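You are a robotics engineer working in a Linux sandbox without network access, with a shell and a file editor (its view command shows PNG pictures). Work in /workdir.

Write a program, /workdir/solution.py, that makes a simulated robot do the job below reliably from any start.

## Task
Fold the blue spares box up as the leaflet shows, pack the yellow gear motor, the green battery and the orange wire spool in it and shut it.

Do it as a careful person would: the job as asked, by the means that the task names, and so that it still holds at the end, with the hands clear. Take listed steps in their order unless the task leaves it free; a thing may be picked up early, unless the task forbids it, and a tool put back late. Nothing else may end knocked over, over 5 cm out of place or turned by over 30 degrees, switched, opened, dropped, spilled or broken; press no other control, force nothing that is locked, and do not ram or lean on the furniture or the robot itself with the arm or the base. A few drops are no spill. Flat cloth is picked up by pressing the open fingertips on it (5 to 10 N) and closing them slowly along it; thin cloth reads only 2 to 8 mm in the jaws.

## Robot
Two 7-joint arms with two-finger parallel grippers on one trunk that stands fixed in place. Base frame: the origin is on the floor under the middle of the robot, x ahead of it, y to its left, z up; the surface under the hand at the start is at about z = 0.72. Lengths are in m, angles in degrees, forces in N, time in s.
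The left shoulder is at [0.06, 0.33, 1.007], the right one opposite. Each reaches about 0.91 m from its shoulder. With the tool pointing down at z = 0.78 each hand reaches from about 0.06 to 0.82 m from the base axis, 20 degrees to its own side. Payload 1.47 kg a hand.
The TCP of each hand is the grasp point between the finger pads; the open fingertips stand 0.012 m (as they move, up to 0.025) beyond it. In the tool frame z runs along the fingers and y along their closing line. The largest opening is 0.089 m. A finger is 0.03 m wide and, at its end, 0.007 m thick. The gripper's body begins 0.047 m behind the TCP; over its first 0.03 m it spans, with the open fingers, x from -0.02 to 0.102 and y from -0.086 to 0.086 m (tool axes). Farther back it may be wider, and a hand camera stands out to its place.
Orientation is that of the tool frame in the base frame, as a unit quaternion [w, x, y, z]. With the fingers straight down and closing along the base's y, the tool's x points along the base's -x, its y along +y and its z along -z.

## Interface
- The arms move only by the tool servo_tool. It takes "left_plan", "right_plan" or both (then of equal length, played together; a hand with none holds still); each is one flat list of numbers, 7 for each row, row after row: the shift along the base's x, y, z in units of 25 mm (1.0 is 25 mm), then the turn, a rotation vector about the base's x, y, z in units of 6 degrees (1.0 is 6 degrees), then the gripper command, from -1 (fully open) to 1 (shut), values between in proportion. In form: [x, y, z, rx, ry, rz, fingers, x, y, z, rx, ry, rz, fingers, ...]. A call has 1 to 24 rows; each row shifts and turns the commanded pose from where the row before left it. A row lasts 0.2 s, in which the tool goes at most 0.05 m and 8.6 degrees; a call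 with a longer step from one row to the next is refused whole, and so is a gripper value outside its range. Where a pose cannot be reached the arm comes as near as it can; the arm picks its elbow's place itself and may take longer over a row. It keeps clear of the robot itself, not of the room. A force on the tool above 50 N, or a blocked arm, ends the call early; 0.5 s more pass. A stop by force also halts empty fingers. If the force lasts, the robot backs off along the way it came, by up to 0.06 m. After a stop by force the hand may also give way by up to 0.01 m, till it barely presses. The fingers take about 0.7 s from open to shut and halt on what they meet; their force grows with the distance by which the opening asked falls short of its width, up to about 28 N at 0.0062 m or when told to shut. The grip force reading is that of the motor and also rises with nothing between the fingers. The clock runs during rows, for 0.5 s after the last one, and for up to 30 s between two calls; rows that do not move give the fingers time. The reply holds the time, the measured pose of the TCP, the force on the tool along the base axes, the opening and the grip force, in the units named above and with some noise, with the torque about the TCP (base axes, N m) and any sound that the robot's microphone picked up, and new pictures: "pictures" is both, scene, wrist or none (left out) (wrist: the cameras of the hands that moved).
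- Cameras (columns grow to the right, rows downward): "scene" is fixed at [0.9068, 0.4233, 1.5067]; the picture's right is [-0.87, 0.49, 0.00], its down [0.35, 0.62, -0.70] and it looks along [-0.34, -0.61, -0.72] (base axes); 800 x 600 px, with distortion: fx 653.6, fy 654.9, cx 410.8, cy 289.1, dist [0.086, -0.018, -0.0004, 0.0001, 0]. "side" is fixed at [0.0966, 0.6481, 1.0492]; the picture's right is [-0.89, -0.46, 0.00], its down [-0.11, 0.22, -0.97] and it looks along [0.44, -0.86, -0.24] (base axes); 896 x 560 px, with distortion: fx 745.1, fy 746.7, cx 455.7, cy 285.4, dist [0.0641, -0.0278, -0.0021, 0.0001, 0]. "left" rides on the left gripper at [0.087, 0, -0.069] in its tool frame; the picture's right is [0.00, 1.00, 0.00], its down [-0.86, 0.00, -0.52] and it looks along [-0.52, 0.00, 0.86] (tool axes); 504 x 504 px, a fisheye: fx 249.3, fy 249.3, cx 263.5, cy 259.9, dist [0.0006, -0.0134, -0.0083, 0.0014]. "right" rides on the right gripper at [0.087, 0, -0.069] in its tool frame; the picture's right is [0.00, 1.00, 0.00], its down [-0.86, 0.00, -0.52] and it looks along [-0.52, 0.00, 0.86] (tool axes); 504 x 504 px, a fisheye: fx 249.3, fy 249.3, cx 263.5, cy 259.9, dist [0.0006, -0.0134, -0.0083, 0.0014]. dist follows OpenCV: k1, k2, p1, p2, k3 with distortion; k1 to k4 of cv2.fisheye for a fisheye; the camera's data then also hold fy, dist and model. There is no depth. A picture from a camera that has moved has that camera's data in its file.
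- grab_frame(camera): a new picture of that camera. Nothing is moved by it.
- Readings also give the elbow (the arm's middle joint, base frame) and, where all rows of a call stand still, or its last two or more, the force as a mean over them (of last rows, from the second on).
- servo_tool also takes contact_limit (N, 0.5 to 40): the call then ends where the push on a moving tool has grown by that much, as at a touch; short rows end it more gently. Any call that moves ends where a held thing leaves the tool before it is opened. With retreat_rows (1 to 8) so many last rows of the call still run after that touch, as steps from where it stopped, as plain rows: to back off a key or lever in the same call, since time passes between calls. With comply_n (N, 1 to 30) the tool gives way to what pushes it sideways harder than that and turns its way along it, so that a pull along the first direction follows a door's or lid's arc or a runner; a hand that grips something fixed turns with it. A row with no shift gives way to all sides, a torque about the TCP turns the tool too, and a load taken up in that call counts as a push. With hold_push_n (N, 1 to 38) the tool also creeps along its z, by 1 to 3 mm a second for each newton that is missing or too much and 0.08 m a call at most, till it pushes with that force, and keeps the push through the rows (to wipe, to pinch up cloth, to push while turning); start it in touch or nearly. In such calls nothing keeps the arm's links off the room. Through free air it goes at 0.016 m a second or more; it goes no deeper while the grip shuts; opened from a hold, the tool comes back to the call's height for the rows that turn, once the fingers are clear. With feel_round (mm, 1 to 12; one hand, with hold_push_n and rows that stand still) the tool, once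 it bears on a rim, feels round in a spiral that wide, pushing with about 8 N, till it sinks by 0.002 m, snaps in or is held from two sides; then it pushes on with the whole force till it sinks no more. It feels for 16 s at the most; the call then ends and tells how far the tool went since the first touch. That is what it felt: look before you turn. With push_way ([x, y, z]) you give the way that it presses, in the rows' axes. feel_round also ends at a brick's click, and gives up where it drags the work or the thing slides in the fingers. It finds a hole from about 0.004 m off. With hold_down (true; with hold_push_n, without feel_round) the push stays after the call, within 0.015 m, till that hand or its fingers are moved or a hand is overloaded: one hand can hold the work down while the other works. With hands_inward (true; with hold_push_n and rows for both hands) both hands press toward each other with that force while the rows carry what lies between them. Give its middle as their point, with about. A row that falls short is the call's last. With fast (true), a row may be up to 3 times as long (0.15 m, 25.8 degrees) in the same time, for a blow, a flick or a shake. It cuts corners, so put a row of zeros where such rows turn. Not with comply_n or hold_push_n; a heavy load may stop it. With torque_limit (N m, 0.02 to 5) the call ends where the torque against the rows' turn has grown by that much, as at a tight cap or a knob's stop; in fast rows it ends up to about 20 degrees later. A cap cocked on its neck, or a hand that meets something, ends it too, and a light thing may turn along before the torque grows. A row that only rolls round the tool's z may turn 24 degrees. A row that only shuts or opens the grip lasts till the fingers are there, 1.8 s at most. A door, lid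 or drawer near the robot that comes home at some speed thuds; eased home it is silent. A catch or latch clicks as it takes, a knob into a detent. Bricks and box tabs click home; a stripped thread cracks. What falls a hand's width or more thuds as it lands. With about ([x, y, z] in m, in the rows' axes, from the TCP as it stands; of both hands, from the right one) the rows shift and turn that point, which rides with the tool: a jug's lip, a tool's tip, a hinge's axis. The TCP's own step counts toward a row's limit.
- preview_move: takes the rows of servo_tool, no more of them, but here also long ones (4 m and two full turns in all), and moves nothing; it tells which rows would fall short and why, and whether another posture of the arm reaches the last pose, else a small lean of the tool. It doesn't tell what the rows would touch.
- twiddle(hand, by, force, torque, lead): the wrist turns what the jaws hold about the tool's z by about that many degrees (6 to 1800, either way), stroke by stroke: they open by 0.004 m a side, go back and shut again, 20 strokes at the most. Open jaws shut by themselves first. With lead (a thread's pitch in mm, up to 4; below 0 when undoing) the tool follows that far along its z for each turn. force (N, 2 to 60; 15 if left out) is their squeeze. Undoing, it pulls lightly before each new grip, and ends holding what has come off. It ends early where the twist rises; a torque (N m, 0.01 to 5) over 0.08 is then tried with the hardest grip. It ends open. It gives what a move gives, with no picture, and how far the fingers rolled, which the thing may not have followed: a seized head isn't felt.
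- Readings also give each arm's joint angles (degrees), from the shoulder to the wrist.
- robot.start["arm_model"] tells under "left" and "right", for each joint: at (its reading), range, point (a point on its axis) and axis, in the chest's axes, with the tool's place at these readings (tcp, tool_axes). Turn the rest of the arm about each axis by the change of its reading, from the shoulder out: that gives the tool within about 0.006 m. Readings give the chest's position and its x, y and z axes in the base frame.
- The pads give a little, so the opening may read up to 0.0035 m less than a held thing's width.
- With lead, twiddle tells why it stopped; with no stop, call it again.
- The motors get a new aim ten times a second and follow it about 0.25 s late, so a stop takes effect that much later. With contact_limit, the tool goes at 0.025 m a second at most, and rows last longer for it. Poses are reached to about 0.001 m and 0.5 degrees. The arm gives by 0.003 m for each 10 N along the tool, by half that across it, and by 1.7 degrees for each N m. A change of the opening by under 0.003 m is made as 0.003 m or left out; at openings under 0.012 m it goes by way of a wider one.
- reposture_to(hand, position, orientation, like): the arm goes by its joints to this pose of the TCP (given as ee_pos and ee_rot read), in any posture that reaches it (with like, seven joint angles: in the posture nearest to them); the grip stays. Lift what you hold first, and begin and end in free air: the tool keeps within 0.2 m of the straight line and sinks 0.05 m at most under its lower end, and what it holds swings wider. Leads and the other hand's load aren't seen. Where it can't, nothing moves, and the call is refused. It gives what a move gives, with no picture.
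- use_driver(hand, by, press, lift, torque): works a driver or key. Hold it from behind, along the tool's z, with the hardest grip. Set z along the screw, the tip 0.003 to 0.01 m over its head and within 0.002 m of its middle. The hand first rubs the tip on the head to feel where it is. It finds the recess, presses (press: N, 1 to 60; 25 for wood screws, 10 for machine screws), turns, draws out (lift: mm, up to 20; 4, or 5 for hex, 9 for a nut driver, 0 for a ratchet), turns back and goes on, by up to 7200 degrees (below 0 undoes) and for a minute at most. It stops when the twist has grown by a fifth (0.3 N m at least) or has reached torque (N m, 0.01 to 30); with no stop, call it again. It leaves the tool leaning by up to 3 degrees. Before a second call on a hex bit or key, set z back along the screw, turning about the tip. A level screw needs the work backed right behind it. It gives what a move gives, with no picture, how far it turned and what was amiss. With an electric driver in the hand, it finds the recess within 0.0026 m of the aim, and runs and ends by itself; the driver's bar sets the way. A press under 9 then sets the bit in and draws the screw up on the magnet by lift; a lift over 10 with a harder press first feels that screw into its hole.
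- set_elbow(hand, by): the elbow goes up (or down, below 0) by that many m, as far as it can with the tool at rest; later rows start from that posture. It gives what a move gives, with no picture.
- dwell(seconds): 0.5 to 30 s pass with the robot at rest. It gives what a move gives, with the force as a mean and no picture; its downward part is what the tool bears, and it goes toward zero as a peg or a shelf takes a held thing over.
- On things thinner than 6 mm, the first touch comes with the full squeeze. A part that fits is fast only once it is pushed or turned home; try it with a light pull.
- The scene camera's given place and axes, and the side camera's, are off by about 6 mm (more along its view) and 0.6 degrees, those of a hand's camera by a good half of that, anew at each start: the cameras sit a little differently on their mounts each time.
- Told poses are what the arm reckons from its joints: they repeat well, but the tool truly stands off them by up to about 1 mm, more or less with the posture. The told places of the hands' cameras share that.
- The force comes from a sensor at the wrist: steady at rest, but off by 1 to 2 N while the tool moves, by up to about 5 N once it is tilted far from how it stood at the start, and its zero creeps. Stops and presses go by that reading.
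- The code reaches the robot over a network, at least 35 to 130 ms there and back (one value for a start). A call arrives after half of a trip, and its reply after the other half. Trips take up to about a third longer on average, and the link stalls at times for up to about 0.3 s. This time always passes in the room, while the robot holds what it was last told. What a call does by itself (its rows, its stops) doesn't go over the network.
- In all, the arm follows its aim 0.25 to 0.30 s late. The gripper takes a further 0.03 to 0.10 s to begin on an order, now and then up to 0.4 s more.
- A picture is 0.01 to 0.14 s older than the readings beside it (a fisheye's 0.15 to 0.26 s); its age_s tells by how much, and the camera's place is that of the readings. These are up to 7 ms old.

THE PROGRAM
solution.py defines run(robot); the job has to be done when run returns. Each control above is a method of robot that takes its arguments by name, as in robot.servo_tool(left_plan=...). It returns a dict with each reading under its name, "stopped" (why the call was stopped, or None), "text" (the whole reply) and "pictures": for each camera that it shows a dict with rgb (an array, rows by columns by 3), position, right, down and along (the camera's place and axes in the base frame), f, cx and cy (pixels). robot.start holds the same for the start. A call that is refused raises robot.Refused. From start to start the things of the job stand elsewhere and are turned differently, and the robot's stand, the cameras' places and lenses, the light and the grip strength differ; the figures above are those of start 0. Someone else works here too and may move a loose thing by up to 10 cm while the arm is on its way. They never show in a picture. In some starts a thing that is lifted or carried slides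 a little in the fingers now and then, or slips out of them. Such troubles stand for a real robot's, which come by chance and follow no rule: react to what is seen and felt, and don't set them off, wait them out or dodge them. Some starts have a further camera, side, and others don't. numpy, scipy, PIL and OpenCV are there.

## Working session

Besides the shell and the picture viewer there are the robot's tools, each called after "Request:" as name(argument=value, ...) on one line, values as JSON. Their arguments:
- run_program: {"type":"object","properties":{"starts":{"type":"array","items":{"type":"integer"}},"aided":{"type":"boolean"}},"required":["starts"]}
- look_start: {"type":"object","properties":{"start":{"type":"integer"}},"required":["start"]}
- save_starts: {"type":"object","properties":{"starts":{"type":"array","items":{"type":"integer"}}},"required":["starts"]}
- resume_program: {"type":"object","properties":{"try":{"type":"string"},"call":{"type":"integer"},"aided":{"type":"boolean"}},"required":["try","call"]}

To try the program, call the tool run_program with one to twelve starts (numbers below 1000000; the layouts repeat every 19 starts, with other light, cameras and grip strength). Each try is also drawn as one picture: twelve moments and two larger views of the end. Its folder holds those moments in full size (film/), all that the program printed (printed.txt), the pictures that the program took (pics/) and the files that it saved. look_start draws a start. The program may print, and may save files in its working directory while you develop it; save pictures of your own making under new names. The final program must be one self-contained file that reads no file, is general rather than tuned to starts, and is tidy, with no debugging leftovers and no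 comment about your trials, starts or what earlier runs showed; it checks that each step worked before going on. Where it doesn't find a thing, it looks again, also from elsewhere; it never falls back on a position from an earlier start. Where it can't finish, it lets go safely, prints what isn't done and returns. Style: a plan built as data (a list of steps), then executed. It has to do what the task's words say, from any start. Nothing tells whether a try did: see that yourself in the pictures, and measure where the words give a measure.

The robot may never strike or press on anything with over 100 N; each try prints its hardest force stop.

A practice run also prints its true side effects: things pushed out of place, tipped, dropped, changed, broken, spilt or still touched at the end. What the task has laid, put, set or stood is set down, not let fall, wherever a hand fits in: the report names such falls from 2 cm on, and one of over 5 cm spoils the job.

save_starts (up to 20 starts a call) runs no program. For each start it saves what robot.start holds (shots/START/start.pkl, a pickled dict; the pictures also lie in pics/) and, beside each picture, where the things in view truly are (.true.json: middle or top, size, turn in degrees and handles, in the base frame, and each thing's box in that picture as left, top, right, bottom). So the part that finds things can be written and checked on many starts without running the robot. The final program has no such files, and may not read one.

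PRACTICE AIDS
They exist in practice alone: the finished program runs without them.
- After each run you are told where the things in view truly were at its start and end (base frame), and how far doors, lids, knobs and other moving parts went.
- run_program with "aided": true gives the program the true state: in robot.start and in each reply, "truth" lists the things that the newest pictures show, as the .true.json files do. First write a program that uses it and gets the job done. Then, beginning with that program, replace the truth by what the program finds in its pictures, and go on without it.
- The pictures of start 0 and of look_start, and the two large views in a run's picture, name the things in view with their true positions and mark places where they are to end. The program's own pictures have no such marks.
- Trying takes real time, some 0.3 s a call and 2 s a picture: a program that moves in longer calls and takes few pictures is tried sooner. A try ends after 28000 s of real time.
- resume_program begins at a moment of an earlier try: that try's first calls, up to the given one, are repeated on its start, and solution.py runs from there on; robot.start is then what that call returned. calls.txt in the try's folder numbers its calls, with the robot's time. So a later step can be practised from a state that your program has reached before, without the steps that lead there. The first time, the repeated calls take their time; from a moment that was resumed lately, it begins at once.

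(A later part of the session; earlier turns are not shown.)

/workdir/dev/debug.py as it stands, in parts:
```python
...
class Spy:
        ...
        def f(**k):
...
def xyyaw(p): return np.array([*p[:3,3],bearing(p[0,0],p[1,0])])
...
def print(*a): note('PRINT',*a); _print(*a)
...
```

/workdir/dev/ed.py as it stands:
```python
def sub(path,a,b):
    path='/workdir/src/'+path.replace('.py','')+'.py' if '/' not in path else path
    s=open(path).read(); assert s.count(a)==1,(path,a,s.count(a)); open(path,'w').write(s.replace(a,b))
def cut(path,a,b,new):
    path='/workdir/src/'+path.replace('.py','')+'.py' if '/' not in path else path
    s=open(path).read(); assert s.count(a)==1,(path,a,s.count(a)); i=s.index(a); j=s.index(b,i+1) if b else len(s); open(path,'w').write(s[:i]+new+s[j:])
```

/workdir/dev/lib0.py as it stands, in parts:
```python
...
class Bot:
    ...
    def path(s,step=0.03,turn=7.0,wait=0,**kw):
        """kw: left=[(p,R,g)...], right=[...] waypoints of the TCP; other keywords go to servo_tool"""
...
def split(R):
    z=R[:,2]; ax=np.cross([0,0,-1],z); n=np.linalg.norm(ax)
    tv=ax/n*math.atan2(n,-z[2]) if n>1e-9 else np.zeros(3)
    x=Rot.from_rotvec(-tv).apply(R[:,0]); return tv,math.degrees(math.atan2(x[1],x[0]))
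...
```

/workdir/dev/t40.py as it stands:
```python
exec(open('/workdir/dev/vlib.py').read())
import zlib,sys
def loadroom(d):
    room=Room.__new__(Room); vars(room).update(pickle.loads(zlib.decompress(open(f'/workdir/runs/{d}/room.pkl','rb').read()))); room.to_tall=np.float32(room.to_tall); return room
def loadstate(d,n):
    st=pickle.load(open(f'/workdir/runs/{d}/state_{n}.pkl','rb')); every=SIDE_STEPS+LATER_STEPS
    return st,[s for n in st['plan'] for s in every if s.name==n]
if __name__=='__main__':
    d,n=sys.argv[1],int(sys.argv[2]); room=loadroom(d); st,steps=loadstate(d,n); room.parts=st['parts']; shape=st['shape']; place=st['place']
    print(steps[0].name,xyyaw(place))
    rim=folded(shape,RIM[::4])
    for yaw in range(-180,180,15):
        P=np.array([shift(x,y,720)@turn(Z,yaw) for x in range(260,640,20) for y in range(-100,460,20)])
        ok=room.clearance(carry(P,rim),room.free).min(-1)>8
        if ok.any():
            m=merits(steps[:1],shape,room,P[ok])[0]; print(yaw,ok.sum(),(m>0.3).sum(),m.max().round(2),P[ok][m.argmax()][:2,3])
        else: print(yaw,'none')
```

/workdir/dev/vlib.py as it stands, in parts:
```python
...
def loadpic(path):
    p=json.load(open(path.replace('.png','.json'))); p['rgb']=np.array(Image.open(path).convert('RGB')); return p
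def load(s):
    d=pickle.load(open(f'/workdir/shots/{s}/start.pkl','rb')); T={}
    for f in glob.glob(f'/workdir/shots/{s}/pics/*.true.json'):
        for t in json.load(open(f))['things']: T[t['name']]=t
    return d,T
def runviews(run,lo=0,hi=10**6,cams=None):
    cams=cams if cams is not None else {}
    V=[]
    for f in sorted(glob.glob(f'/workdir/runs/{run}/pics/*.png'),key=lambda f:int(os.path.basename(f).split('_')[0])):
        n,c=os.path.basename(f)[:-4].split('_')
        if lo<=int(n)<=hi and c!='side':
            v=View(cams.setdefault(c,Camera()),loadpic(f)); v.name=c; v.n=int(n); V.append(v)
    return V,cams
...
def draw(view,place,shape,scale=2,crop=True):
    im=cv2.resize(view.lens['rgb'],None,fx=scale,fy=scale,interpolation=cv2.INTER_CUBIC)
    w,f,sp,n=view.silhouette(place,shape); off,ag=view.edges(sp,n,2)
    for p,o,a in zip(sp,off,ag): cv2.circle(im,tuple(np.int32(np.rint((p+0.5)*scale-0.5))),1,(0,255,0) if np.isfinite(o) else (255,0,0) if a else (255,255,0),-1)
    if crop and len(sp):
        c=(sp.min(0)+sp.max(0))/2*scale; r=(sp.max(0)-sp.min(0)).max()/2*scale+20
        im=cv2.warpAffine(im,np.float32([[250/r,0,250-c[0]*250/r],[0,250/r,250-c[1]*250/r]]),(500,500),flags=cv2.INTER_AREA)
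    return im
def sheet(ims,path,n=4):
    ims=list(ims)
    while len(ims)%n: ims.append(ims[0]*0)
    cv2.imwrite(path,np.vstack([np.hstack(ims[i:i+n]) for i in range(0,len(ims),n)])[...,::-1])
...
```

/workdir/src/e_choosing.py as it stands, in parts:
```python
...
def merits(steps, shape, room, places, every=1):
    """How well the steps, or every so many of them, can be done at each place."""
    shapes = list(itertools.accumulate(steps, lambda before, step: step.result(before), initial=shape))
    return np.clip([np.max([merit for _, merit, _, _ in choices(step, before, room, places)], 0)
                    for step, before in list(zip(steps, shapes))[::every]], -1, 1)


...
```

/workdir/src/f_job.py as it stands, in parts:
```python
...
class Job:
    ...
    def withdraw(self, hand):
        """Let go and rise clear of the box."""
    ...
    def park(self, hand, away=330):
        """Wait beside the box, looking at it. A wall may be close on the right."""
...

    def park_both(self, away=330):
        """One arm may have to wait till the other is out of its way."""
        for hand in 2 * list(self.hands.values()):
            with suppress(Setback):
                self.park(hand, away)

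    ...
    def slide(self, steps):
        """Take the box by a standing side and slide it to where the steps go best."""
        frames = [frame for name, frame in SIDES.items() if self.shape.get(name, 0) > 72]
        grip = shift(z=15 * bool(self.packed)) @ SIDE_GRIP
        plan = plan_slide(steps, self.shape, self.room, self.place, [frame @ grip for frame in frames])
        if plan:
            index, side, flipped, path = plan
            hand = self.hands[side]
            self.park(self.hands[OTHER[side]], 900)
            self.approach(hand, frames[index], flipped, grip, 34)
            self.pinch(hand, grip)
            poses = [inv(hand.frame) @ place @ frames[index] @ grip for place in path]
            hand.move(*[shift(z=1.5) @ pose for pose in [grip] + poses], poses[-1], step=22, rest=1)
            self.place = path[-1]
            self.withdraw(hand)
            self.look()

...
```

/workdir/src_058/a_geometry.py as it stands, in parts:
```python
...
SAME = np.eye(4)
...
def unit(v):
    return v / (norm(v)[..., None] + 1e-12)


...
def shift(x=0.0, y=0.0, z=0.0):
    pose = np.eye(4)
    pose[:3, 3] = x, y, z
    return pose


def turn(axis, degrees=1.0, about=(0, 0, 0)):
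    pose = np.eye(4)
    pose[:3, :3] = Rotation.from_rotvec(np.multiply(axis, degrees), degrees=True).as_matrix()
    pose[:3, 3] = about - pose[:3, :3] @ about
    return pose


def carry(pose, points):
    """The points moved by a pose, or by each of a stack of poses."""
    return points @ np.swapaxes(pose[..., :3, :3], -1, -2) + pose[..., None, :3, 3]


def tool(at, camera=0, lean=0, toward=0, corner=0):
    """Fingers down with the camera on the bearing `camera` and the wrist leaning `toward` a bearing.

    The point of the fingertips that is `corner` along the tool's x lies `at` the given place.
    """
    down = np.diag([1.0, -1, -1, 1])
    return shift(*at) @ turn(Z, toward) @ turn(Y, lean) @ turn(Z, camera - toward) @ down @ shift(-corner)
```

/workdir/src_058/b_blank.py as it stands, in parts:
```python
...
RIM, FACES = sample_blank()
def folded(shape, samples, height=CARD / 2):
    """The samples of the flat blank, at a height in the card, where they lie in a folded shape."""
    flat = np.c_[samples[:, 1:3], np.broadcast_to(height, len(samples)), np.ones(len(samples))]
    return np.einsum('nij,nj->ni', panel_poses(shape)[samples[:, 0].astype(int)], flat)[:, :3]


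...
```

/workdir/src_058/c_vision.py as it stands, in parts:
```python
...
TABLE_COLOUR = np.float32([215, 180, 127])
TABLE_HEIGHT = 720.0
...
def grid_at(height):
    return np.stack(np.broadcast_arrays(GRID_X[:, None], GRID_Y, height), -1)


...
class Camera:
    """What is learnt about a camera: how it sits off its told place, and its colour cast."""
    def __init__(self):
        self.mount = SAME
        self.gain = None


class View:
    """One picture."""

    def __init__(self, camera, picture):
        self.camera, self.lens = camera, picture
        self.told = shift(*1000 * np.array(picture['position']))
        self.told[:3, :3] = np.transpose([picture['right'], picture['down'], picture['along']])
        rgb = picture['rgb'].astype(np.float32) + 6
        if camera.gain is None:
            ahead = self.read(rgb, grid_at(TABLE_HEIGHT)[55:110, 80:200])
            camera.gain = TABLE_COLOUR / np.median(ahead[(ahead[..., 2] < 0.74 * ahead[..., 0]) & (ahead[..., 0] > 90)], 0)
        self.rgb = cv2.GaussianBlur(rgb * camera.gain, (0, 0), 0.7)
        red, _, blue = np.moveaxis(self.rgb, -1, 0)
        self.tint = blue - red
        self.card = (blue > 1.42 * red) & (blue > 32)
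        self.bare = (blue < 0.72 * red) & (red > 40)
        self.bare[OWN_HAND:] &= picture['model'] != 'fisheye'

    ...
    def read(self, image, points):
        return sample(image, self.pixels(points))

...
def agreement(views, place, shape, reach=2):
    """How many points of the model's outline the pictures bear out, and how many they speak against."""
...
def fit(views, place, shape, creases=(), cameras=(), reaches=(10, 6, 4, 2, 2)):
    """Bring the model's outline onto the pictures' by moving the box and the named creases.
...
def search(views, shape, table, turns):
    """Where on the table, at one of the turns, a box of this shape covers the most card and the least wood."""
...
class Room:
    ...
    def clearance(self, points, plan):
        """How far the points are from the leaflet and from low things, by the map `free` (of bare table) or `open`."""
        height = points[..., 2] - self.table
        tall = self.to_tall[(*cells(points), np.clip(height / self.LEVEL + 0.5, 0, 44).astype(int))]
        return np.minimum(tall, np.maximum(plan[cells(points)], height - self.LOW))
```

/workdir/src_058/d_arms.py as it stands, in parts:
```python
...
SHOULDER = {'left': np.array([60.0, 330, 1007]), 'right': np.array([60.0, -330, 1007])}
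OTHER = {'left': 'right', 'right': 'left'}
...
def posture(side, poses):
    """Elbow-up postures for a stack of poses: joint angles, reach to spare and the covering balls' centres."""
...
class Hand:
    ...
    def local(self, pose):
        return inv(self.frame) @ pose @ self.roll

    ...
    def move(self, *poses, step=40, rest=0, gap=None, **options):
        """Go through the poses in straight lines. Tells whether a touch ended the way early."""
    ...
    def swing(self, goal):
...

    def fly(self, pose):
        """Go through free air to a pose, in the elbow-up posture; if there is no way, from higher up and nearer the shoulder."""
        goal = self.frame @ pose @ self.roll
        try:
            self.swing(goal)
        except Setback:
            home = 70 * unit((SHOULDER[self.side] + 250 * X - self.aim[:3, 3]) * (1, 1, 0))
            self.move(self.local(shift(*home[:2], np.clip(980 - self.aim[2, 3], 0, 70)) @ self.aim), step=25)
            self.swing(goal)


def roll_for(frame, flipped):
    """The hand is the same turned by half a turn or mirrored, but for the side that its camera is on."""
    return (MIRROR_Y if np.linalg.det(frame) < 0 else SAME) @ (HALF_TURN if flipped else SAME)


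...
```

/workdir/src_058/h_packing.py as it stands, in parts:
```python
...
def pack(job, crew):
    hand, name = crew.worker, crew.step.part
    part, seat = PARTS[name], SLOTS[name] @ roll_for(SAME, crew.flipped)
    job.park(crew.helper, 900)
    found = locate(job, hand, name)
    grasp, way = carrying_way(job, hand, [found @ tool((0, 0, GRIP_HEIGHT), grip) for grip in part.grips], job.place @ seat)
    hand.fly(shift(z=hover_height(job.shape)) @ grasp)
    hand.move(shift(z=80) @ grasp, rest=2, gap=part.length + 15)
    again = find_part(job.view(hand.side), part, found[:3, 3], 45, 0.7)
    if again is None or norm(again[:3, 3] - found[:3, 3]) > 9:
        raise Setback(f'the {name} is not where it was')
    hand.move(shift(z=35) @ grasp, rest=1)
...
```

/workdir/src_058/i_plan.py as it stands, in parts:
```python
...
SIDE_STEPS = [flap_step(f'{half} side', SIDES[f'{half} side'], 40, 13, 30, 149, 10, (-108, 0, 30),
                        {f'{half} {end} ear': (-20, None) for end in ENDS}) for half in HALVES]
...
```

```bash
cd /workdir && cat > dev/t42.py <<'EOF'
__name__='x'
exec(open('/workdir/dev/t40.py').read())
runs=[f'057_start{s}' for s in range(24,31)]+[f'058_start{s}' for s in range(31,43)]
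rng=np.random.default_rng(0); A=[]; rim=folded({},RIM[::4]); PP=[]
for d in runs:
    n=min(int(f.split('_')[-1][:-4]) for f in glob.glob(f'/workdir/runs/{d}/state_*.pkl'))
    room=loadroom(d); st,steps=loadstate(d,n); place=st['place']; mid=np.array([0,48,0.])
    P=np.array([shift(*rng.uniform(-50,50,2))@place@turn(Z,rng.uniform(-180,180),mid) for _ in range(400)])
    P=P[room.clearance(carry(P,rim),room.free).min(-1)>0][:60]
    if not len(P): print(d,'none'); continue
    m=np.max([merits([s],{},room,P)[0] for s in SIDE_STEPS],0); A+=list(m); PP+=[xyyaw(p) for p in P]
    print(d,xyyaw(place),'mid',carry(place,mid[None])[0,:2],len(P),np.percentile(m,[0,10,25,50]))
A=np.array(A); print([(t,(A<t).mean().round(3)) for t in (-0.3,0,0.1,0.2,0.45)])
for p,a in list(zip(PP,A)):
    if a<0.0: print(p[[0,1,3]].round(),round(a,2),end='; ')
EOF
python3 dev/t42.py
```

```text
057_start24 [ 508.62  158.59  719.9  -106.84] mid [554.56 144.69] 60 [0.24 0.65 0.75 0.92]
057_start25 [526.9  142.9  719.9  -59.81] mid [568.38 167.04] 60 [0.32 0.59 0.72 0.92]
057_start26 [461.35  52.44 720.1   25.67] mid [440.56  95.71] 54 [-0.05 -0.01  0.29  0.68]
057_start27 [363.01  37.5  720.   -92.28] mid [410.97  35.59] 20 [0.31 0.38 0.42 0.56]
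057_start28 [434.36 118.56 719.9  155.61] mid [414.53  74.85] 60 [0.55 0.69 0.83 0.95]
057_start29 [562.33 166.95 719.9   47.34] mid [527.04 199.48] 60 [0.14 0.63 0.76 0.95]
057_start30 [479.69 -27.87 720.   -15.67] mid [492.66  18.35] 60 [-0.01  0.72  0.8   0.95]
058_start31 [338.74 117.42 720.2  -24.37] mid [358.55 161.14] 60 [0.27 0.57 0.72 0.77]
058_start32 [497.71 235.78 719.9  -59.54] mid [539.08 260.12] 60 [-0.28  0.03  0.49  0.77]
058_start33 [512.2  143.05 720.2  -43.92] mid [545.5  177.62] 60 [-0.25  0.56  0.71  0.88]
058_start34 [517.21 193.2  719.8   98.58] mid [469.75 186.03] 4 [0.86 0.9  0.97 1.  ]
058_start35 [495.8  175.44 720.    36.03] mid [467.57 214.26] 60 [-0.    0.49  0.68  0.86]
058_start36 [451.04 123.2  720.   111.  ] mid [406.23 106.  ] 60 [0.11 0.47 0.56 0.82]
058_start37 [395.1  275.17 720.   -44.2 ] mid [428.56 309.58] 60 [-0.21 -0.1   0.05  0.49]
058_start38 [553.78  58.1  720.3  179.82] mid [553.63  10.1 ] 60 [-0.07  0.34  0.74  0.9 ]
058_start39 [404.03 121.9  720.4    5.02] mid [399.83 169.72] 60 [-0.11  0.5   0.61  0.73]
058_start40 [481.57 108.03 720.2   53.94] mid [442.77 136.28] 49 [0.68 0.78 0.9  0.99]
058_start41 [444.27  13.18 719.9  -53.69] mid [482.95  41.6 ] 60 [0.49 0.71 0.86 1.  ]
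058_start42 [489.27  28.28 720.3   43.39] mid [456.29  63.16] 60 [0.65 0.81 0.9  1.  ]
[(-0.3, np.float64(0.0)), (0, np.float64(0.034)), (0.1, np.float64(0.044)), (0.2, np.float64(0.06)), (0.45, np.float64(0.102))]
[506.  76.  39.] -0.05; [513.  49.  39.] -0.01; [515.  39.  31.] -0.03; [518.  16.  36.] -0.01; [496. 107.  37.] -0.03; [521.  56.  44.] -0.01; [506.  64.  39.] -0.04; [508. 101.  39.] -0.01; [550.  12.  27.] -0.01; [ 566.  329. -175.] -0.1; [597. 334. 156.] -0.13; [568. 356. 175.] -0.28; [ 559.  354. -171.] -0.2; [ 551.  275. -179.] -0.02; [580. 258. 166.] -0.25; [518. 288. 164.] -0.0; [454. 235. -11.] -0.13; [460. 346. 174.] -0.11; [472. 291.  -5.] -0.21; [401. 277.   4.] -0.0; [452. 260.  -4.] -0.05; [433. 292. -28.] -0.08; [453. 287.   2.] -0.05; [435. 292. -25.] -0.03; [441. 334. 154.] -0.01; [429. 289. -27.] -0.1; [449. 353. 175.] -0.12; [462. 320. 170.] -0.11; [439. 371. 170.] -0.14; [466. 251.  -5.] -0.0; [614. -52.  26.] -0.07; [592. -61.  33.] -0.04; [619. -37.  24.] -0.01; [451. 198. 160.] -0.11; [453. 266. 170.] -0.05; 
```

```bash
cd /workdir && python3 - <<'EOF'
exec(open('/workdir/dev/ed.py').read())
cut('d_arms','    def fly(self, pose):','def roll_for(','''    def draw_back(self):
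        """A little higher and nearer to the place before the shoulder."""
        home = 70 * unit((SHOULDER[self.side] + 200 * X - self.aim[:3, 3]) * (1, 1, 0))
        self.move(self.local(shift(*home[:2], np.clip(980 - self.aim[2, 3], 0, 70)) @ self.aim), step=25)

    def fly(self, pose):
        """Go through free air to a pose, in the elbow-up posture. While there is no way, the hands that are free draw back."""
        goal = self.frame @ pose @ self.roll
        for _ in range(2):
            with suppress(Setback):
                return self.swing(goal)
            for hand in self.rig.hands.values():
                if not hand.relief:
                    hand.draw_back()
        self.swing(goal)


''')
sub('f_job','''    def park_both(self, away=330):''','''    def retire(self, hand):
        """Leave the whole table to the other hand."""
        self.withdraw(hand)
        hand.fly(tool((260, max(np.sign(SHOULDER[hand.side][1]) * 540, self.room.wall + 100), self.room.table + 250)))

    def park_both(self, away=330):''')
sub('f_job','self.park(self.hands[OTHER[side]], 900)','self.retire(self.hands[OTHER[side]])')
sub('h_packing','job.park(crew.helper, 900)','job.retire(crew.helper)')
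EOF
head -3 runs/058_start31/log.txt | cut -c1-200; grep -A12 'STEP pack the orange' runs/058_start36/log.txt | cut -c1-200; grep -h survey runs/057_start{24..30}/log.txt runs/058_*/log.txt | cut -c1-150; cat dev/t19.py
```

```text
  41    52 PRINT find the blank: the pictures do not agree on where the blank lies
  78    95 survey [338.7 117.4 720.2 -24.4] err[-0.   0.3  0.2 -0.2] [2412   12] edge 190.0 wall -545.0
  78    95 STEP fold the right side
 744  1292 STEP pack the orange wire spool
 744  1292   crew right flip  merit [1.] None  hold F 
 748  1298   part orange [ 414.3 -121.7    0.5] (array([ 415., -123.,  738.]), -20.0) 
 751  1302   part orange [ 415.1 -122.     0.5] (array([ 415., -123.,  738.]), -20.0) 
 757  1315   over right [124  46] [37 26  7 86 -3 67 38]
 767  1330   look [ 497.5  115.5  720.  -175.1] err[ 0.1  0.4  0.  -0. ] [385 129] LS 89/90? LFE 90/90 LBE 92/94? RS 90/90 RFE 89/90 RBE 95/92? FW 90/89 WT 87/82 IW 95/96 BW 35/34? lid 12/-1 RW 90/92 
 770  1334   part orange [492.5  87.    0.5] (array([493.,  87., 737.]), -13.0) 
 770  1334 PRINT pack the orange wire spool: the orange wire spool does not lie in its place
 770  1334   crew right   merit [1.] None  hold F 
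 774  1342   part orange [492.3  87.7  -2.5] (array([493.,  87., 737.]), -13.0) 
 777  1348   part orange [492.1  86.5  -7.5] (array([493.,  87., 737.]), -13.0) 
 783  1359   over right [100   4] [  41   40    5   87   -4   53 -137]
 793  1375   look [ 497.2  116.9  720.  -175. ] err[ 0.2 -1.   0.   0. ] [496   7] LS 89/90? LFE 90/90 LBE 92/94? RS 90/90 RFE 89/90 RBE 95/92? FW 90/89 WT 87/82 IW 95/96 BW 34/34? lid 1/-1 RW 90/92 L
  41    54 survey [ 508.6  158.6  719.9 -106.8] err[ 1.3  0.8 -0.1 -0.1] [2516   23] edge 345.0 wall -640.0
  41    55 survey [526.9 142.9 719.9 -59.8] err[-0.2 -0.  -0.1  0. ] [2646    1] edge 345.0 wall -595.0
  39    53 survey [461.4  52.4 720.1  25.7] err[-0.7  0.5  0.1 -0.1] [2658    0] edge 295.0 wall -595.0
  41    52 survey [363.   37.5 720.  -92.3] err[ 0.1  0.   0.  -0.1] [2363    9] edge 195.0 wall -640.0
  39    53 survey [434.4 118.6 719.9 155.6] err[-0.4  0.3 -0.1  0.3] [2575    4] edge 245.0 wall -640.0
  41    55 survey [562.3 167.  719.9  47.3] err[ 0.3  1.3 -0.1  0.1] [2575    1] edge 295.0 wall -640.0
  41    55 survey [479.7 -27.9 720.  -15.7] err[-1.3  0.7  0.   0.1] [2705    0] edge 245.0 wall -640.0
  78    95 survey [338.7 117.4 720.2 -24.4] err[-0.   0.3  0.2 -0.2] [2412   12] edge 190.0 wall -545.0
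  41    53 survey [497.7 235.8 719.9 -59.5] err[-1.1 -0.9 -0.1  0.2] [2648    1] edge 295.0 wall -640.0
  41    56 survey [512.2 143.  720.2 -43.9] err[-0.3  1.8  0.2  0.1] [2695    0] edge 295.0 wall -640.0
  41    57 survey [517.2 193.2 719.8  98.6] err[-0.1 -0.2 -0.2  0.1] [2467    5] edge 345.0 wall -640.0
  41    56 survey [495.8 175.4 720.   36. ] err[ 0.7  0.5  0.  -0.1] [2776    0] edge 245.0 wall -640.0
  41    54 survey [451.  123.2 720.  111. ] err[0.6 0.9 0.  0.1] [2661    6] edge 195.0 wall -590.0
  41    58 survey [395.1 275.2 720.  -44.2] err[ 0.9 -0.3  0.   0.1] [2625    4] edge 195.0 wall -640.0
  41    54 survey [553.8  58.1 720.3 179.8] err[ 0.4 -0.3  0.3 -0.1] [2636    0] edge 345.0 wall -640.0
  41    57 survey [404.  121.9 720.4   5. ] err[-0.3  0.2  0.4  0.1] [2677    0] edge 195.0 wall -605.0
  41    53 survey [481.6 108.  720.2  53.9] err[-0.1  0.7  0.2  0.3] [2380    0] edge 295.0 wall -640.0
  41    53 survey [444.3  13.2 719.9 -53.7] err[ 0.1  0.3 -0.1  0.3] [2529   21] edge 295.0 wall -640.0
  41    58 survey [489.3  28.3 720.3  43.4] err[-0.3  0.8  0.3  0.1] [2584    1] edge 295.0 wall -590.0
exec(open('/workdir/dev/show.py').read())
run=sys.argv[1]; P=pic_by_call(run); calls=[int(c) for c in sys.argv[2:]]
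ims=[cv2.putText(cv2.resize(loadpic(P[c])['rgb'],(504,504)),str(c),(5,20),0,0.6,(255,255,0),2) for c in calls]
sheet(ims,'/workdir/tmp.png',min(4,len(ims)))
```

```bash
cd /workdir && grep -E '^7(4[5-9]|5[0-9]|6[0-2]) ' runs/058_start36/trace.txt; python3 dev/t19.py 058_start36 751 757 765 766 767 770 783 793
```

```text
747 1297.7 r 1 c-[ 328.2 -157.5  934.7] c+[ 353.4 -141.3  934.7] F[-0.1 -0.1  0.2] g76.3 
750 1302.0 r 5 c-[ 398.8 -122.1  804.6] c+[ 428.8 -122.   804.6] F[ 0.1  0.2 -0.3] g63.3 
752 1303.5 r 3 c-[ 399.  -122.   759.1] c+[ 429.  -121.9  759.1] F[-0.6 -0.5  0.5] g63.3 
753 1305.9 r 9 c-[ 398.7 -122.1  724.5] c+[ 428.7 -122.   724.5] F[-0.4 -0.8  0.7] g63.3 
754 1307.7 r 5 c-[ 399.5 -121.8  724.5] c+[ 429.5 -121.6  724.7] F[-0.1 -0.1  0.3] g47.3 
755 1311.5 r 16 c-[ 399.  -121.9  916.5] c+[ 429.  -121.7  916.7] F[-0.  -0.2 -0.9] g47.3 
756 1315.2 r 15 c-[477.   85.3 916. ] c+[506.7  89.1 916. ] F[-0.1  0.  -0.5] g47.3 
758 1317.3 r 7 c-[477.2  85.  777. ] c+[506.9  88.8 777. ] F[ 0.1 -0.1 -0.4] g47.3 
759 1322.2 r 22 c-[477.4  85.8 723.3] c+[507.1  89.6 723.3] F[-0.   0.1  0.1] g47.3 STOP
760 1323.6 r 3 c-[477.4  85.8 723.3] c+[507.1  89.6 723.3] F[-0.2  0.   0.1] g56.0 
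761 1325.8 r 8 c-[477.6  85.7 911.5] c+[507.3  89.5 911.5] F[-0.1 -0.1 -0.1] g56.0 
```

View /workdir/tmp.png

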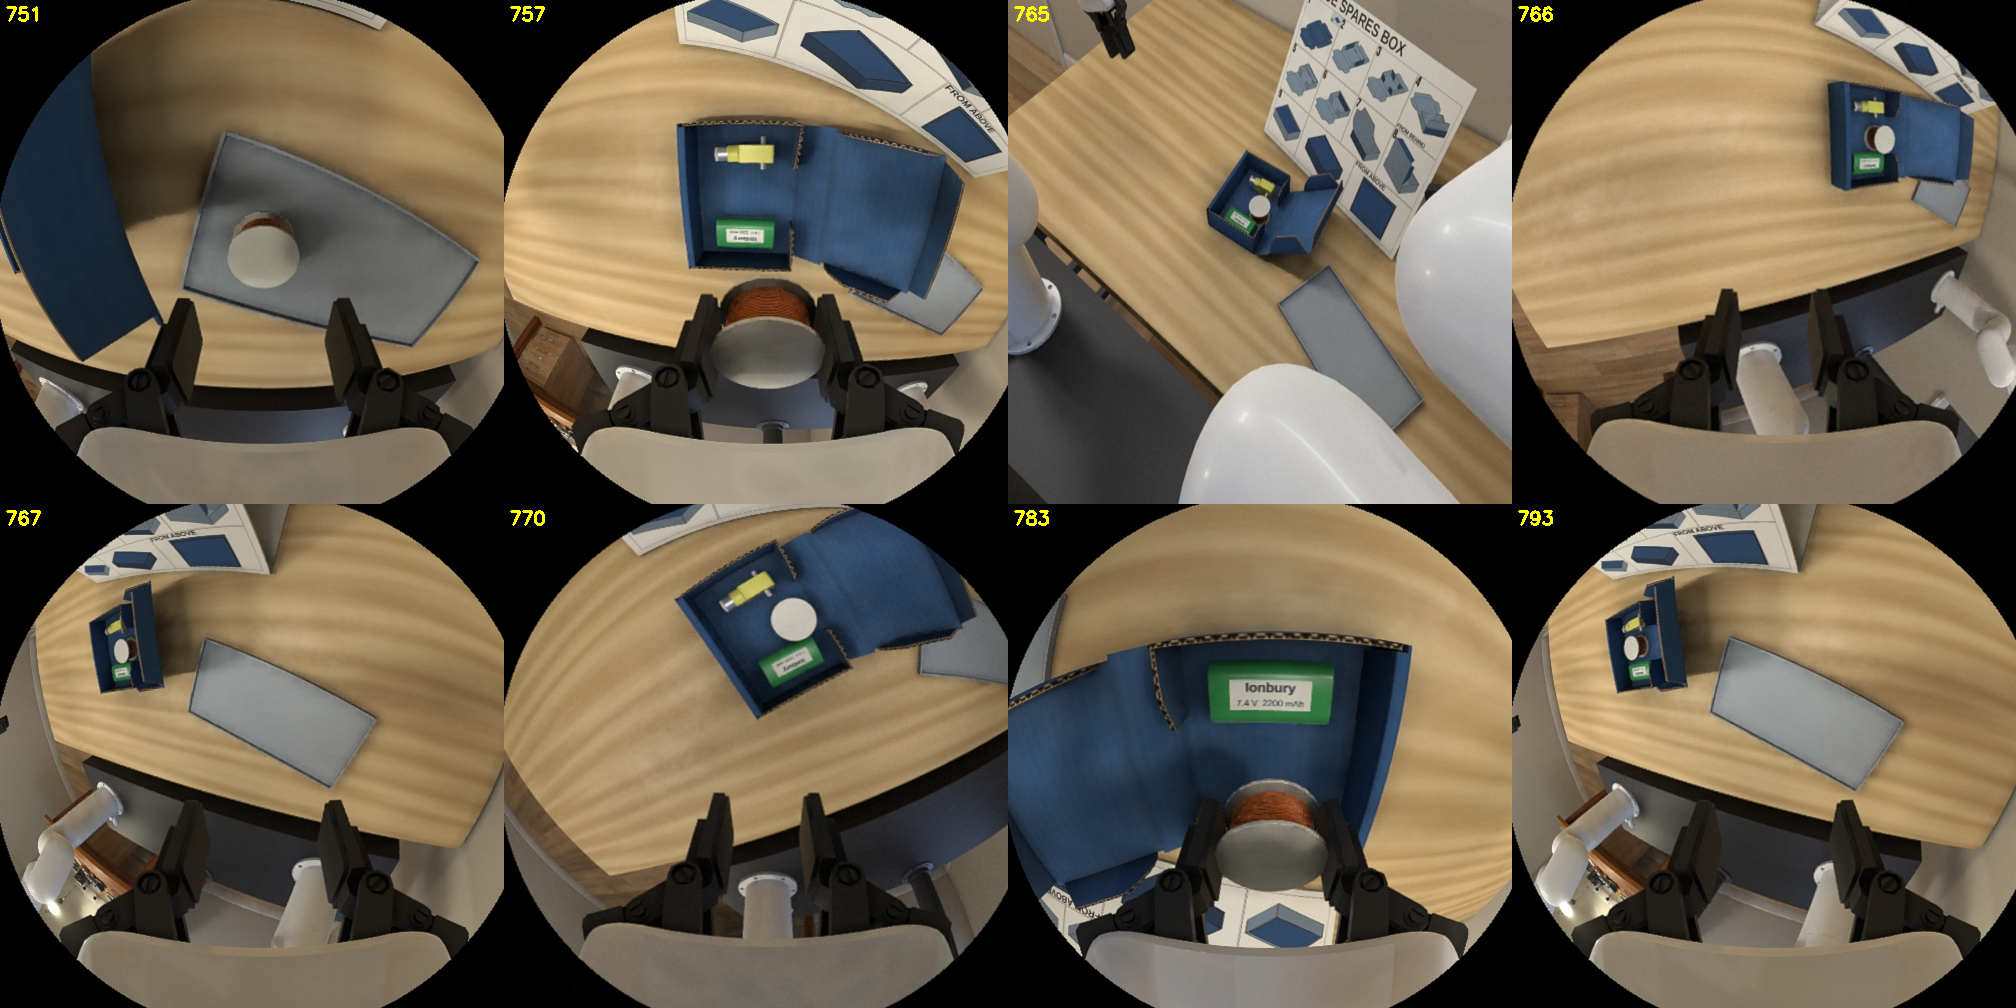

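```bash
cd /workdir && sed -n 91,125p runs/058_start36/log.txt | cut -c1-250; echo; grep -h ' look ' runs/058_*/log.txt | python3 -c "
import sys,re
R=[]
for l in sys.stdin:
    m=re.search(r'err\[([^\]]*)\] \[\s*(\d+)\s+(\d+)\]',l)
    if m: e=[float(x) for x in m[1].split()]; R.append((int(m[3])/int(m[2]),int(m[2]),int(m[3]),e,l[:12]))
R.sort(reverse=True)
print(len(R))
for r in R[:16]: print(r)
print(sorted([(round(max(abs(r[3][0]),abs(r[3][1])),1),r[1],r[2]) for r in R])[-10:])
"
```

```text
 674  1169 PRINT pack the yellow gear motor: reposture_to was refused: it found no way there; nothing moved
 674  1169   slide ((0, 'right', 0), 10, array([ 492.2,   88.2,  720. , -172.6]), array([1. , 1. , 1. , 0.7])) 2.0s
 678  1180   over right [213   0] [ 65  38  -1  67   1  74 131]
 690  1200   look [ 492.4   89.1  720.  -172.7] err[ 0.4 -0.1  0.   0.2] [464  14] LS 89/90? LFE 90/90 LBE 92/94? RS 90/90 RFE 89/90 RBE 95/96? FW 90/89 WT 87/82 IW 95/96 BW 47/46? lid 2/2 RW 90/92 LW 92/93 tuck 58/56
 690  1200   crew right flip  merit [1.] None  hold F 
 694  1205   part yellow [ 352.8 -283.8   69.5] (array([ 353., -284.,  735.]), 70.0) 
 697  1209   part yellow [ 353.1 -283.8   67.5] (array([ 353., -284.,  735.]), 70.0) 
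 704  1226   over right [142   0] [ 30  36  16  71 -10  73  39]
 714  1242   look [ 492.6   89.3  720.  -172.7] err[ 0.2 -0.3  0.   0.2] [476  14] LS 89/90? LFE 90/90 LBE 92/94? RS 90/90 RFE 89/90 RBE 95/96? FW 90/89 WT 87/82 IW 95/96 BW 47/46? lid 2/2 RW 90/92 LW 92/93 tuck 58/56
 717  1246   part yellow [540.3  93.3   6.5] (array([541.,  93., 734.]), 8.0) 
 717  1246 STEP pack the green battery
 717  1246   crew right flip  merit [1.] None  hold F 
 721  1252   part green  [ 384.4 -203.3 -110.5] (array([ 385., -204.,  733.]), -20.0) 
 724  1258   part green  [ 386.1 -202.1 -109.5] (array([ 385., -204.,  733.]), -20.0) 
 731  1273   over right [92  0] [ 28  31  21 104 -14  46  49]
 741  1288   look [ 492.4   89.3  720.  -172.7] err[ 0.4 -0.3  0.   0.1] [459  15] LS 89/90? LFE 90/90 LBE 92/94? RS 90/90 RFE 89/90 RBE 95/92? FW 90/89 WT 87/82 IW 95/96 BW 47/46? lid 1/2 RW 90/92 LW 92/93 tuck 58/56
 744  1292   part green  [ 444.9   80.7 -172.5] (array([446.,  81., 732.]), 97.0) 
 744  1292 STEP pack the orange wire spool
 744  1292   crew right flip  merit [1.] None  hold F 
 748  1298   part orange [ 414.3 -121.7    0.5] (array([ 415., -123.,  738.]), -20.0) 
 751  1302   part orange [ 415.1 -122.     0.5] (array([ 415., -123.,  738.]), -20.0) 
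 757  1315   over right [124  46] [37 26  7 86 -3 67 38]
 767  1330   look [ 497.5  115.5  720.  -175.1] err[ 0.1  0.4  0.  -0. ] [385 129] LS 89/90? LFE 90/90 LBE 92/94? RS 90/90 RFE 89/90 RBE 95/92? FW 90/89 WT 87/82 IW 95/96 BW 35/34? lid 12/-1 RW 90/92 LW 92/93 tuck 58/56
 770  1334   part orange [492.5  87.    0.5] (array([493.,  87., 737.]), -13.0) 
 770  1334 PRINT pack the orange wire spool: the orange wire spool does not lie in its place
 770  1334   crew right   merit [1.] None  hold F 
 774  1342   part orange [492.3  87.7  -2.5] (array([493.,  87., 737.]), -13.0) 
 777  1348   part orange [492.1  86.5  -7.5] (array([493.,  87., 737.]), -13.0) 
 783  1359   over right [100   4] [  41   40    5   87   -4   53 -137]
 793  1375   look [ 497.2  116.9  720.  -175. ] err[ 0.2 -1.   0.   0. ] [496   7] LS 89/90? LFE 90/90 LBE 92/94? RS 90/90 RFE 89/90 RBE 95/92? FW 90/89 WT 87/82 IW 95/96 BW 34/34? lid 1/-1 RW 90/92 LW 92/93 tuck 58/56
 796  1379   part orange [498.  113.3  -7.5] (array([499., 113., 737.]), -6.0) 
 796  1379 STEP shut the lid
 796  1379   crew right   merit [0.9] None  hold F 
 799  1383   over left [126  11] [ 12  -5  -6 138  39  48  74]
 834  1458   look [ 500.3  119.4  720.  -172.4] err[ 0.5 -1.7  0.   0.2] [554   0] LS 89/90 LFE 90/90 LBE 92/90? RS 90/90 RFE 89/90 RBE 95/90? FW 90/89 WT 87/82 IW 95/96 BW 87/87? lid 93/96 RW 90/92 LW 92/92? tuck 88/83

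273
(0.33506493506493507, 385, 129, [0.1, 0.4, 0.0, -0.0], ' 767  1330  ')
(0.08083140877598152, 433, 35, [-0.6, 1.1, -0.2, -0.2], ' 392   678  ')
(0.06882591093117409, 494, 34, [-0.3, 0.7, 0.2, 0.6], ' 215   328  ')
(0.05, 460, 23, [-0.1, 0.1, 0.3, 0.3], ' 395   688  ')
(0.049586776859504134, 363, 18, [-1.5, 2.1, -0.1, -0.3], ' 422   707  ')
(0.04477611940298507, 469, 21, [0.2, 0.5, 0.2, -0.0], ' 198   299  ')
(0.04222648752399232, 521, 22, [-0.4, 0.6, 0.2, 0.6], ' 241   375  ')
(0.040983606557377046, 732, 30, [0.5, 1.2, 0.0, 0.2], ' 187   300  ')
(0.03972602739726028, 730, 29, [1.0, 1.1, 0.0, 0.1], ' 213   349  ')
(0.035856573705179286, 251, 9, [0.8, 0.1, 0.2, 0.3], ' 419   710  ')
(0.032679738562091505, 459, 15, [0.4, -0.3, 0.0, 0.1], ' 741  1288  ')
(0.032388663967611336, 494, 16, [-0.1, 0.1, 0.4, -0.2], ' 440   787  ')
(0.030434782608695653, 460, 14, [-0.1, 0.2, 0.2, 0.4], ' 129   183  ')
(0.03017241379310345, 464, 14, [0.4, -0.1, 0.0, 0.2], ' 690  1200  ')
(0.029411764705882353, 476, 14, [0.2, -0.3, 0.0, 0.2], ' 714  1242  ')
(0.02877697841726619, 695, 20, [1.1, 0.9, 0.0, 0.2], ' 160   253  ')
[(2.1, 372, 0), (2.1, 382, 3), (2.1, 401, 3), (2.1, 425, 3), (2.1, 427, 3), (2.1, 546, 1), (2.2, 441, 3), (2.2, 552, 1), (2.2, 585, 3), (2.3, 446, 2)]
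```

```bash
cd /workdir && grep ' over ' runs/058_*/log.txt | python3 -c "
import sys,re
R=[]
for l in sys.stdin:
    m=re.search(r'over \w+ \[\s*(\d+)\s+(\d+)\]',l)
    if m: R.append((round((int(m[2])-15)/(int(m[1])+1),2),int(m[1]),int(m[2]),l[5:16],l.split(':')[1][:5]))
R.sort(reverse=True)
print(len(R))
for r in R[:10]: print(r)
print(sorted(r[1] for r in R)[:12])
"; python3 - <<'EOF'
exec(open('/workdir/dev/vlib.py').read())
V,cams=runviews('058_start31',1,41); print([(v.name,v.n) for v in V])
V=V[3:]; p=shift(338.7,117.4,720.2)@turn(Z,-24.4)
q=search(V,{},720.2,range(0,360,3)); print(xyyaw(q))
q,_=fit(V,q,{},cameras=list(cams.values()),reaches=(12,8,5,3,2,2)); print(xyyaw(q))
for v in V: print(v.name,v.n,agreement([v],q,{}))
sheet([draw(v,q,{},crop=False,scale=1)[:504,:504] for v in V],'/workdir/tmp.png',4)
EOF
```

```text
266
(0.25, 124, 46, '058_start36', ' 757 ')
(0.12, 153, 33, '058_start31', ' 202 ')
(0.03, 144, 19, '058_start32', ' 284 ')
(0.01, 99, 16, '058_start41', ' 689 ')
(0.0, 237, 15, '058_start31', ' 218 ')
(0.0, 101, 15, '058_start41', ' 636 ')
(0.0, 99, 15, '058_start35', ' 627 ')
(-0.01, 245, 12, '058_start31', ' 149 ')
(-0.01, 204, 13, '058_start39', ' 515 ')
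(-0.01, 165, 14, '058_start36', ' 451 ')
[44, 49, 55, 60, 69, 70, 70, 73, 76, 76, 79, 79]
[('scene', 6), ('left', 7), ('right', 8), ('scene', 11), ('left', 12), ('right', 13), ('left', 16), ('left', 20), ('left', 23), ('left', 27), ('right', 36), ('right', 40)]
[335.  120.  720.2 -24. ]
[338.49 118.13 720.2  -24.42]
scene 11 [  0. 130.]
left 12 [246.   0.]
right 13 [246.   0.]
left 16 [235.   0.]
left 20 [263.   0.]
left 23 [264.   0.]
left 27 [223.   0.]
right 36 [261.   0.]
right 40 [157.   0.]
```

```bash
cd /workdir && python3 - <<'EOF'
exec(open('/workdir/dev/vlib.py').read())
V,cams=runviews('058_start31',1,78)
S=[v for v in V if v.name=='scene']; print([(v.n) for v in S], cams['scene'].gain)
ims=[]
for v in S[:4]:
    ims.append(cv2.resize(v.lens['rgb'],(640,480)))
v=S[1]; ims=[ims[0],ims[1],ims[3],cv2.resize(np.dstack([v.bare*255,v.card*0,v.card*255]).astype(np.uint8),(640,480))]
sheet(ims,'/workdir/tmp.png',2)
for v in S:
    rgb=v.lens['rgb'].astype(np.float32)+6; a=v.read(rgb,grid_at(TABLE_HEIGHT)[55:110,80:200]); m=(a[...,2]<0.74*a[...,0])&(a[...,0]>90); print(v.n,m.mean(),np.median(a[m],0))
EOF
```

```text
[6, 11, 52, 55] [1.29 1.28 1.16]
6 0.3386363636363636 [166.69 140.9  109.94]
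11 0.45181818181818184 [178.2  136.99  87.95]
52 0.44984848484848483 [178.05 136.94  88.08]
55 0.4487878787878788 [178.12 136.96  87.69]
```

View /workdir/tmp.png

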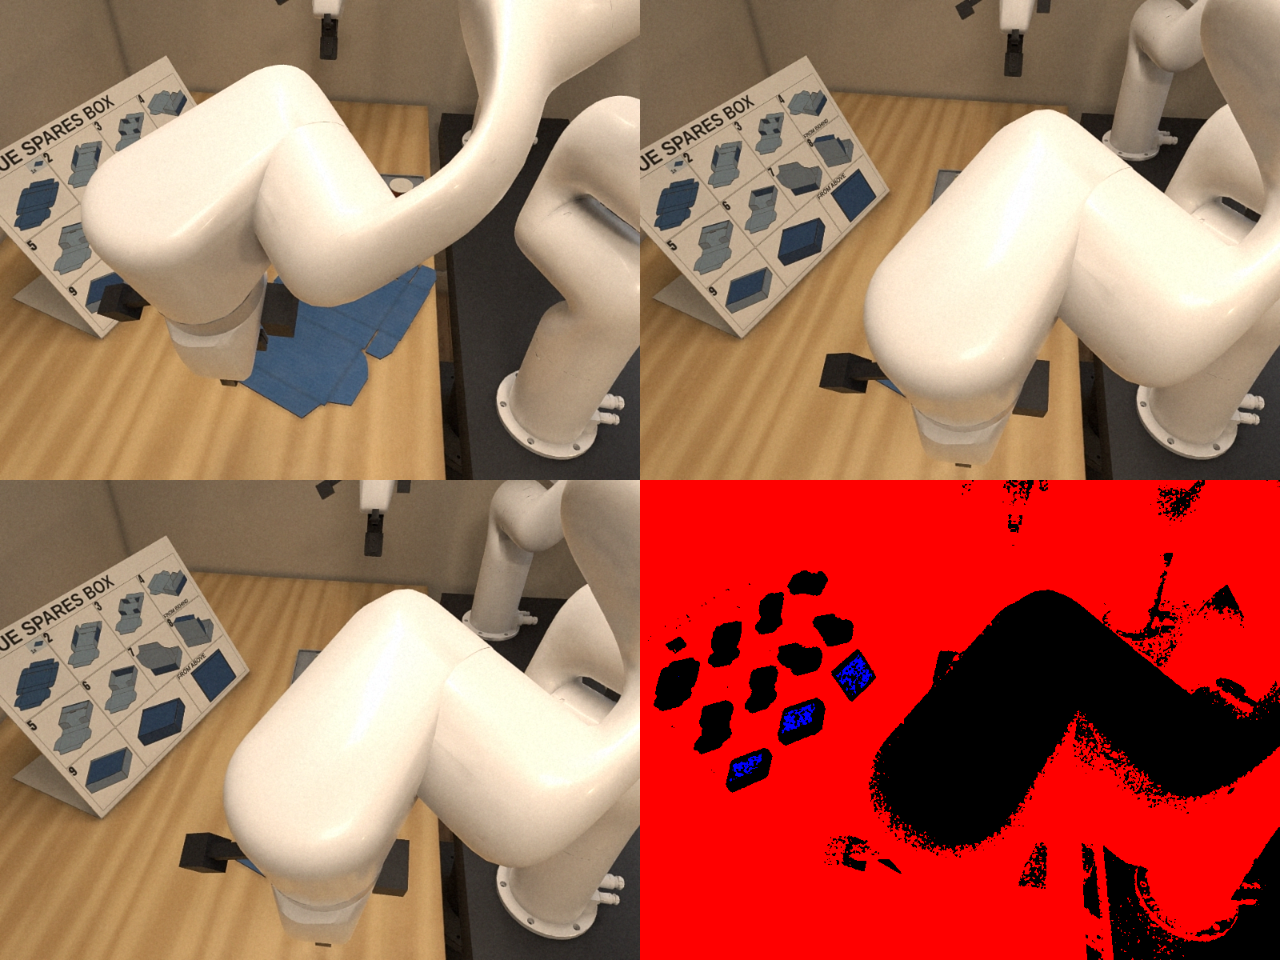

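```bash
cd /workdir && python3 - <<'EOF'
exec(open('/workdir/dev/vlib.py').read())
rows=[]
for d in sorted(glob.glob('runs/05[578]_start*')):
    fs=sorted(glob.glob(d+'/pics/*.png'),key=lambda f:int(os.path.basename(f).split('_')[0]))
    fs=[f for f in fs if 'side' not in f and 0<int(os.path.basename(f).split('_')[0])<42]
    for cam in ('scene','left','right'):
        G=[]
        for f in [f for f in fs if f.endswith(cam+'.png')]:
            c=Camera(); c.gain=np.ones(3,np.float32); v=View(c,loadpic(f)); rgb=v.lens['rgb'].astype(np.float32)+6
            a=v.read(rgb,grid_at(TABLE_HEIGHT)[55:110,80:200]); old=np.median(a[(a[...,2]<0.74*a[...,0])&(a[...,0]>90)],0)
            a=a[a[...,0]>90]; r=a[:,2]/a[:,0]; sel=r<np.percentile(r,15)+0.06; new=np.median(a[sel],0)
            G.append((old[2]/old[0],new[2]/new[0],new[0]/old[0],sel.mean()))
        G=np.array(G); rows.append((abs(G[0,0]-G[0,1]),d[5:],cam,G[0],G[1:,1].mean()))
rows.sort(key=lambda r:-r[0])
for r in rows[:8]: print(r)
print('first vs rest, new',np.sort([abs(r[3][1]-r[4]) for r in rows])[-6:],'ratio range',min(r[4] for r in rows),max(r[4] for r in rows),'min share',np.sort([r[3][3] for r in rows])[:5])
EOF
```

```text
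(np.float64(0.3488315939903259), '055_start1', 'scene', array([0.57, 0.92, 0.79, 0.94]), np.float64(0.9458818435668945))
(np.float64(0.3053974509239197), '058_start40', 'scene', array([0.63, 0.94, 1.02, 0.79]), np.float64(0.9869044423103333))
(np.float64(0.017469167709350586), '055_start3', 'left', array([0.64, 0.62, 0.99, 0.34]), np.float64(0.5985498666763306))
(np.float64(0.013429522514343262), '057_start30', 'right', array([0.61, 0.6 , 0.99, 0.69]), np.float64(0.5948936343193054))
(np.float64(0.012262046337127686), '057_start24', 'scene', array([0.53, 0.52, 1.02, 0.57]), np.float64(0.5196589827537537))
(np.float64(0.011608362197875977), '057_start21', 'scene', array([0.54, 0.53, 1.02, 0.19]), np.float64(0.5265015959739685))
(np.float64(0.011143267154693604), '057_start30', 'left', array([0.66, 0.65, 0.99, 0.63]), np.float64(0.640927505493164))
(np.float64(0.011125922203063965), '055_start3', 'scene', array([0.59, 0.58, 0.99, 0.35]), np.float64(0.5856057405471802))
first vs rest, new [0.03 0.03 0.05 0.17 0.19 0.36] ratio range 0.4854722023010254 0.9869044423103333 min share [0.16 0.19 0.19 0.26 0.29]
numpy/_core/fromnumeric.py:3860: RuntimeWarning: Mean of empty slice.
  return _methods._mean(a, axis=axis, dtype=dtype,
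numpy/_core/_methods.py:136: RuntimeWarning: invalid value encountered in divide
  ret = um.true_divide(
```

```bash
cd /workdir && python3 - <<'EOF'
exec(open('/workdir/dev/ed.py').read())
sub('c_vision','''        if camera.gain is None:
            ahead = self.read(rgb, grid_at(TABLE_HEIGHT)[55:110, 80:200])
            camera.gain = TABLE_COLOUR / np.median(ahead[(ahead[..., 2] < 0.74 * ahead[..., 0]) & (ahead[..., 0] > 90)], 0)
''','''        camera.balance(self.read(rgb, grid_at(TABLE_HEIGHT)[55:110, 80:200]))
''')
sub('c_vision','''        self.mount = SAME
        self.gain = None
''','''        self.mount = SAME
        self.gain, self.samples = np.ones(3, np.float32), 0

    def balance(self, colours):
        """Take the colour cast from the wood among colours seen on the table, till enough of it has been seen."""
        wood = colours[(colours[..., 2] < 0.76 * colours[..., 0]) & (colours[..., 0] > 90)]
        if self.samples < min(len(wood), 1000):
            paleness = wood[:, 2] / wood[:, 0]
            wood = wood[paleness < np.percentile(paleness, 15) + 0.06]
            self.gain, self.samples = TABLE_COLOUR / np.median(wood, 0), len(wood)
''')
EOF
python3 - <<'EOF'
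exec(open('/workdir/dev/vlib.py').read())
rows=[]
for d in sorted(glob.glob('runs/05[578]_start*')):
    V,cams=runviews(d[5:],1,41)
    st=pickle.load(open(d+'/state_%d.pkl'%min(int(f.split('_')[-1][:-4]) for f in glob.glob(d+'/state_*.pkl')),'rb'))
    for k,c in cams.items():
        g=st['cameras'][k]['gain']; rows.append((abs((c.gain/g)[2]/(c.gain/g)[0]-1).round(3),d[5:],k,c.gain,g,c.samples))
rows.sort(key=lambda r:-r[0])
for r in rows[:10]: print(r)
print(sorted((r[5],r[1],r[2]) for r in rows)[:6])
EOF
```

```text
(np.float32(0.193), '057_start29', 'scene', array([0.94, 0.96, 1.01], dtype=float32), array([1.04, 0.99, 0.93], dtype=float32), 1987)
(np.float32(0.187), '057_start19', 'right', array([0.88, 0.91, 0.91], dtype=float32), array([1.04, 1.01, 0.91], dtype=float32), 2572)
(np.float32(0.145), '057_start24', 'scene', array([1.1 , 1.17, 1.24], dtype=float32), array([1.11, 1.11, 1.1 ], dtype=float32), 2371)
(np.float32(0.144), '057_start29', 'right', array([0.94, 0.98, 1.02], dtype=float32), array([1.18, 1.2 , 1.12], dtype=float32), 2278)
(np.float32(0.143), '057_start19', 'left', array([1.19, 1.33, 1.4 ], dtype=float32), array([1.2 , 1.29, 1.24], dtype=float32), 3052)
(np.float32(0.137), '055_start6', 'scene', array([1.06, 1.12, 1.14], dtype=float32), array([1.09, 1.14, 1.04], dtype=float32), 3048)
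(np.float32(0.134), '057_start24', 'right', array([0.87, 0.9 , 0.89], dtype=float32), array([1.06, 1.06, 0.97], dtype=float32), 2550)
(np.float32(0.115), '057_start19', 'scene', array([0.91, 1.  , 1.03], dtype=float32), array([0.96, 0.99, 0.98], dtype=float32), 2661)
(np.float32(0.11), '057_start23', 'right', array([0.94, 0.95, 0.96], dtype=float32), array([1.1 , 1.1 , 1.01], dtype=float32), 2252)
(np.float32(0.079), '055_start7', 'right', array([1.15, 1.15, 1.16], dtype=float32), array([1.28, 1.29, 1.2 ], dtype=float32), 2339)
[(424, '055_start1', 'scene'), (508, '058_start40', 'scene'), (660, '055_start4', 'scene'), (860, '057_start21', 'scene'), (933, '055_start17', 'scene'), (958, '057_start28', 'scene')]
```

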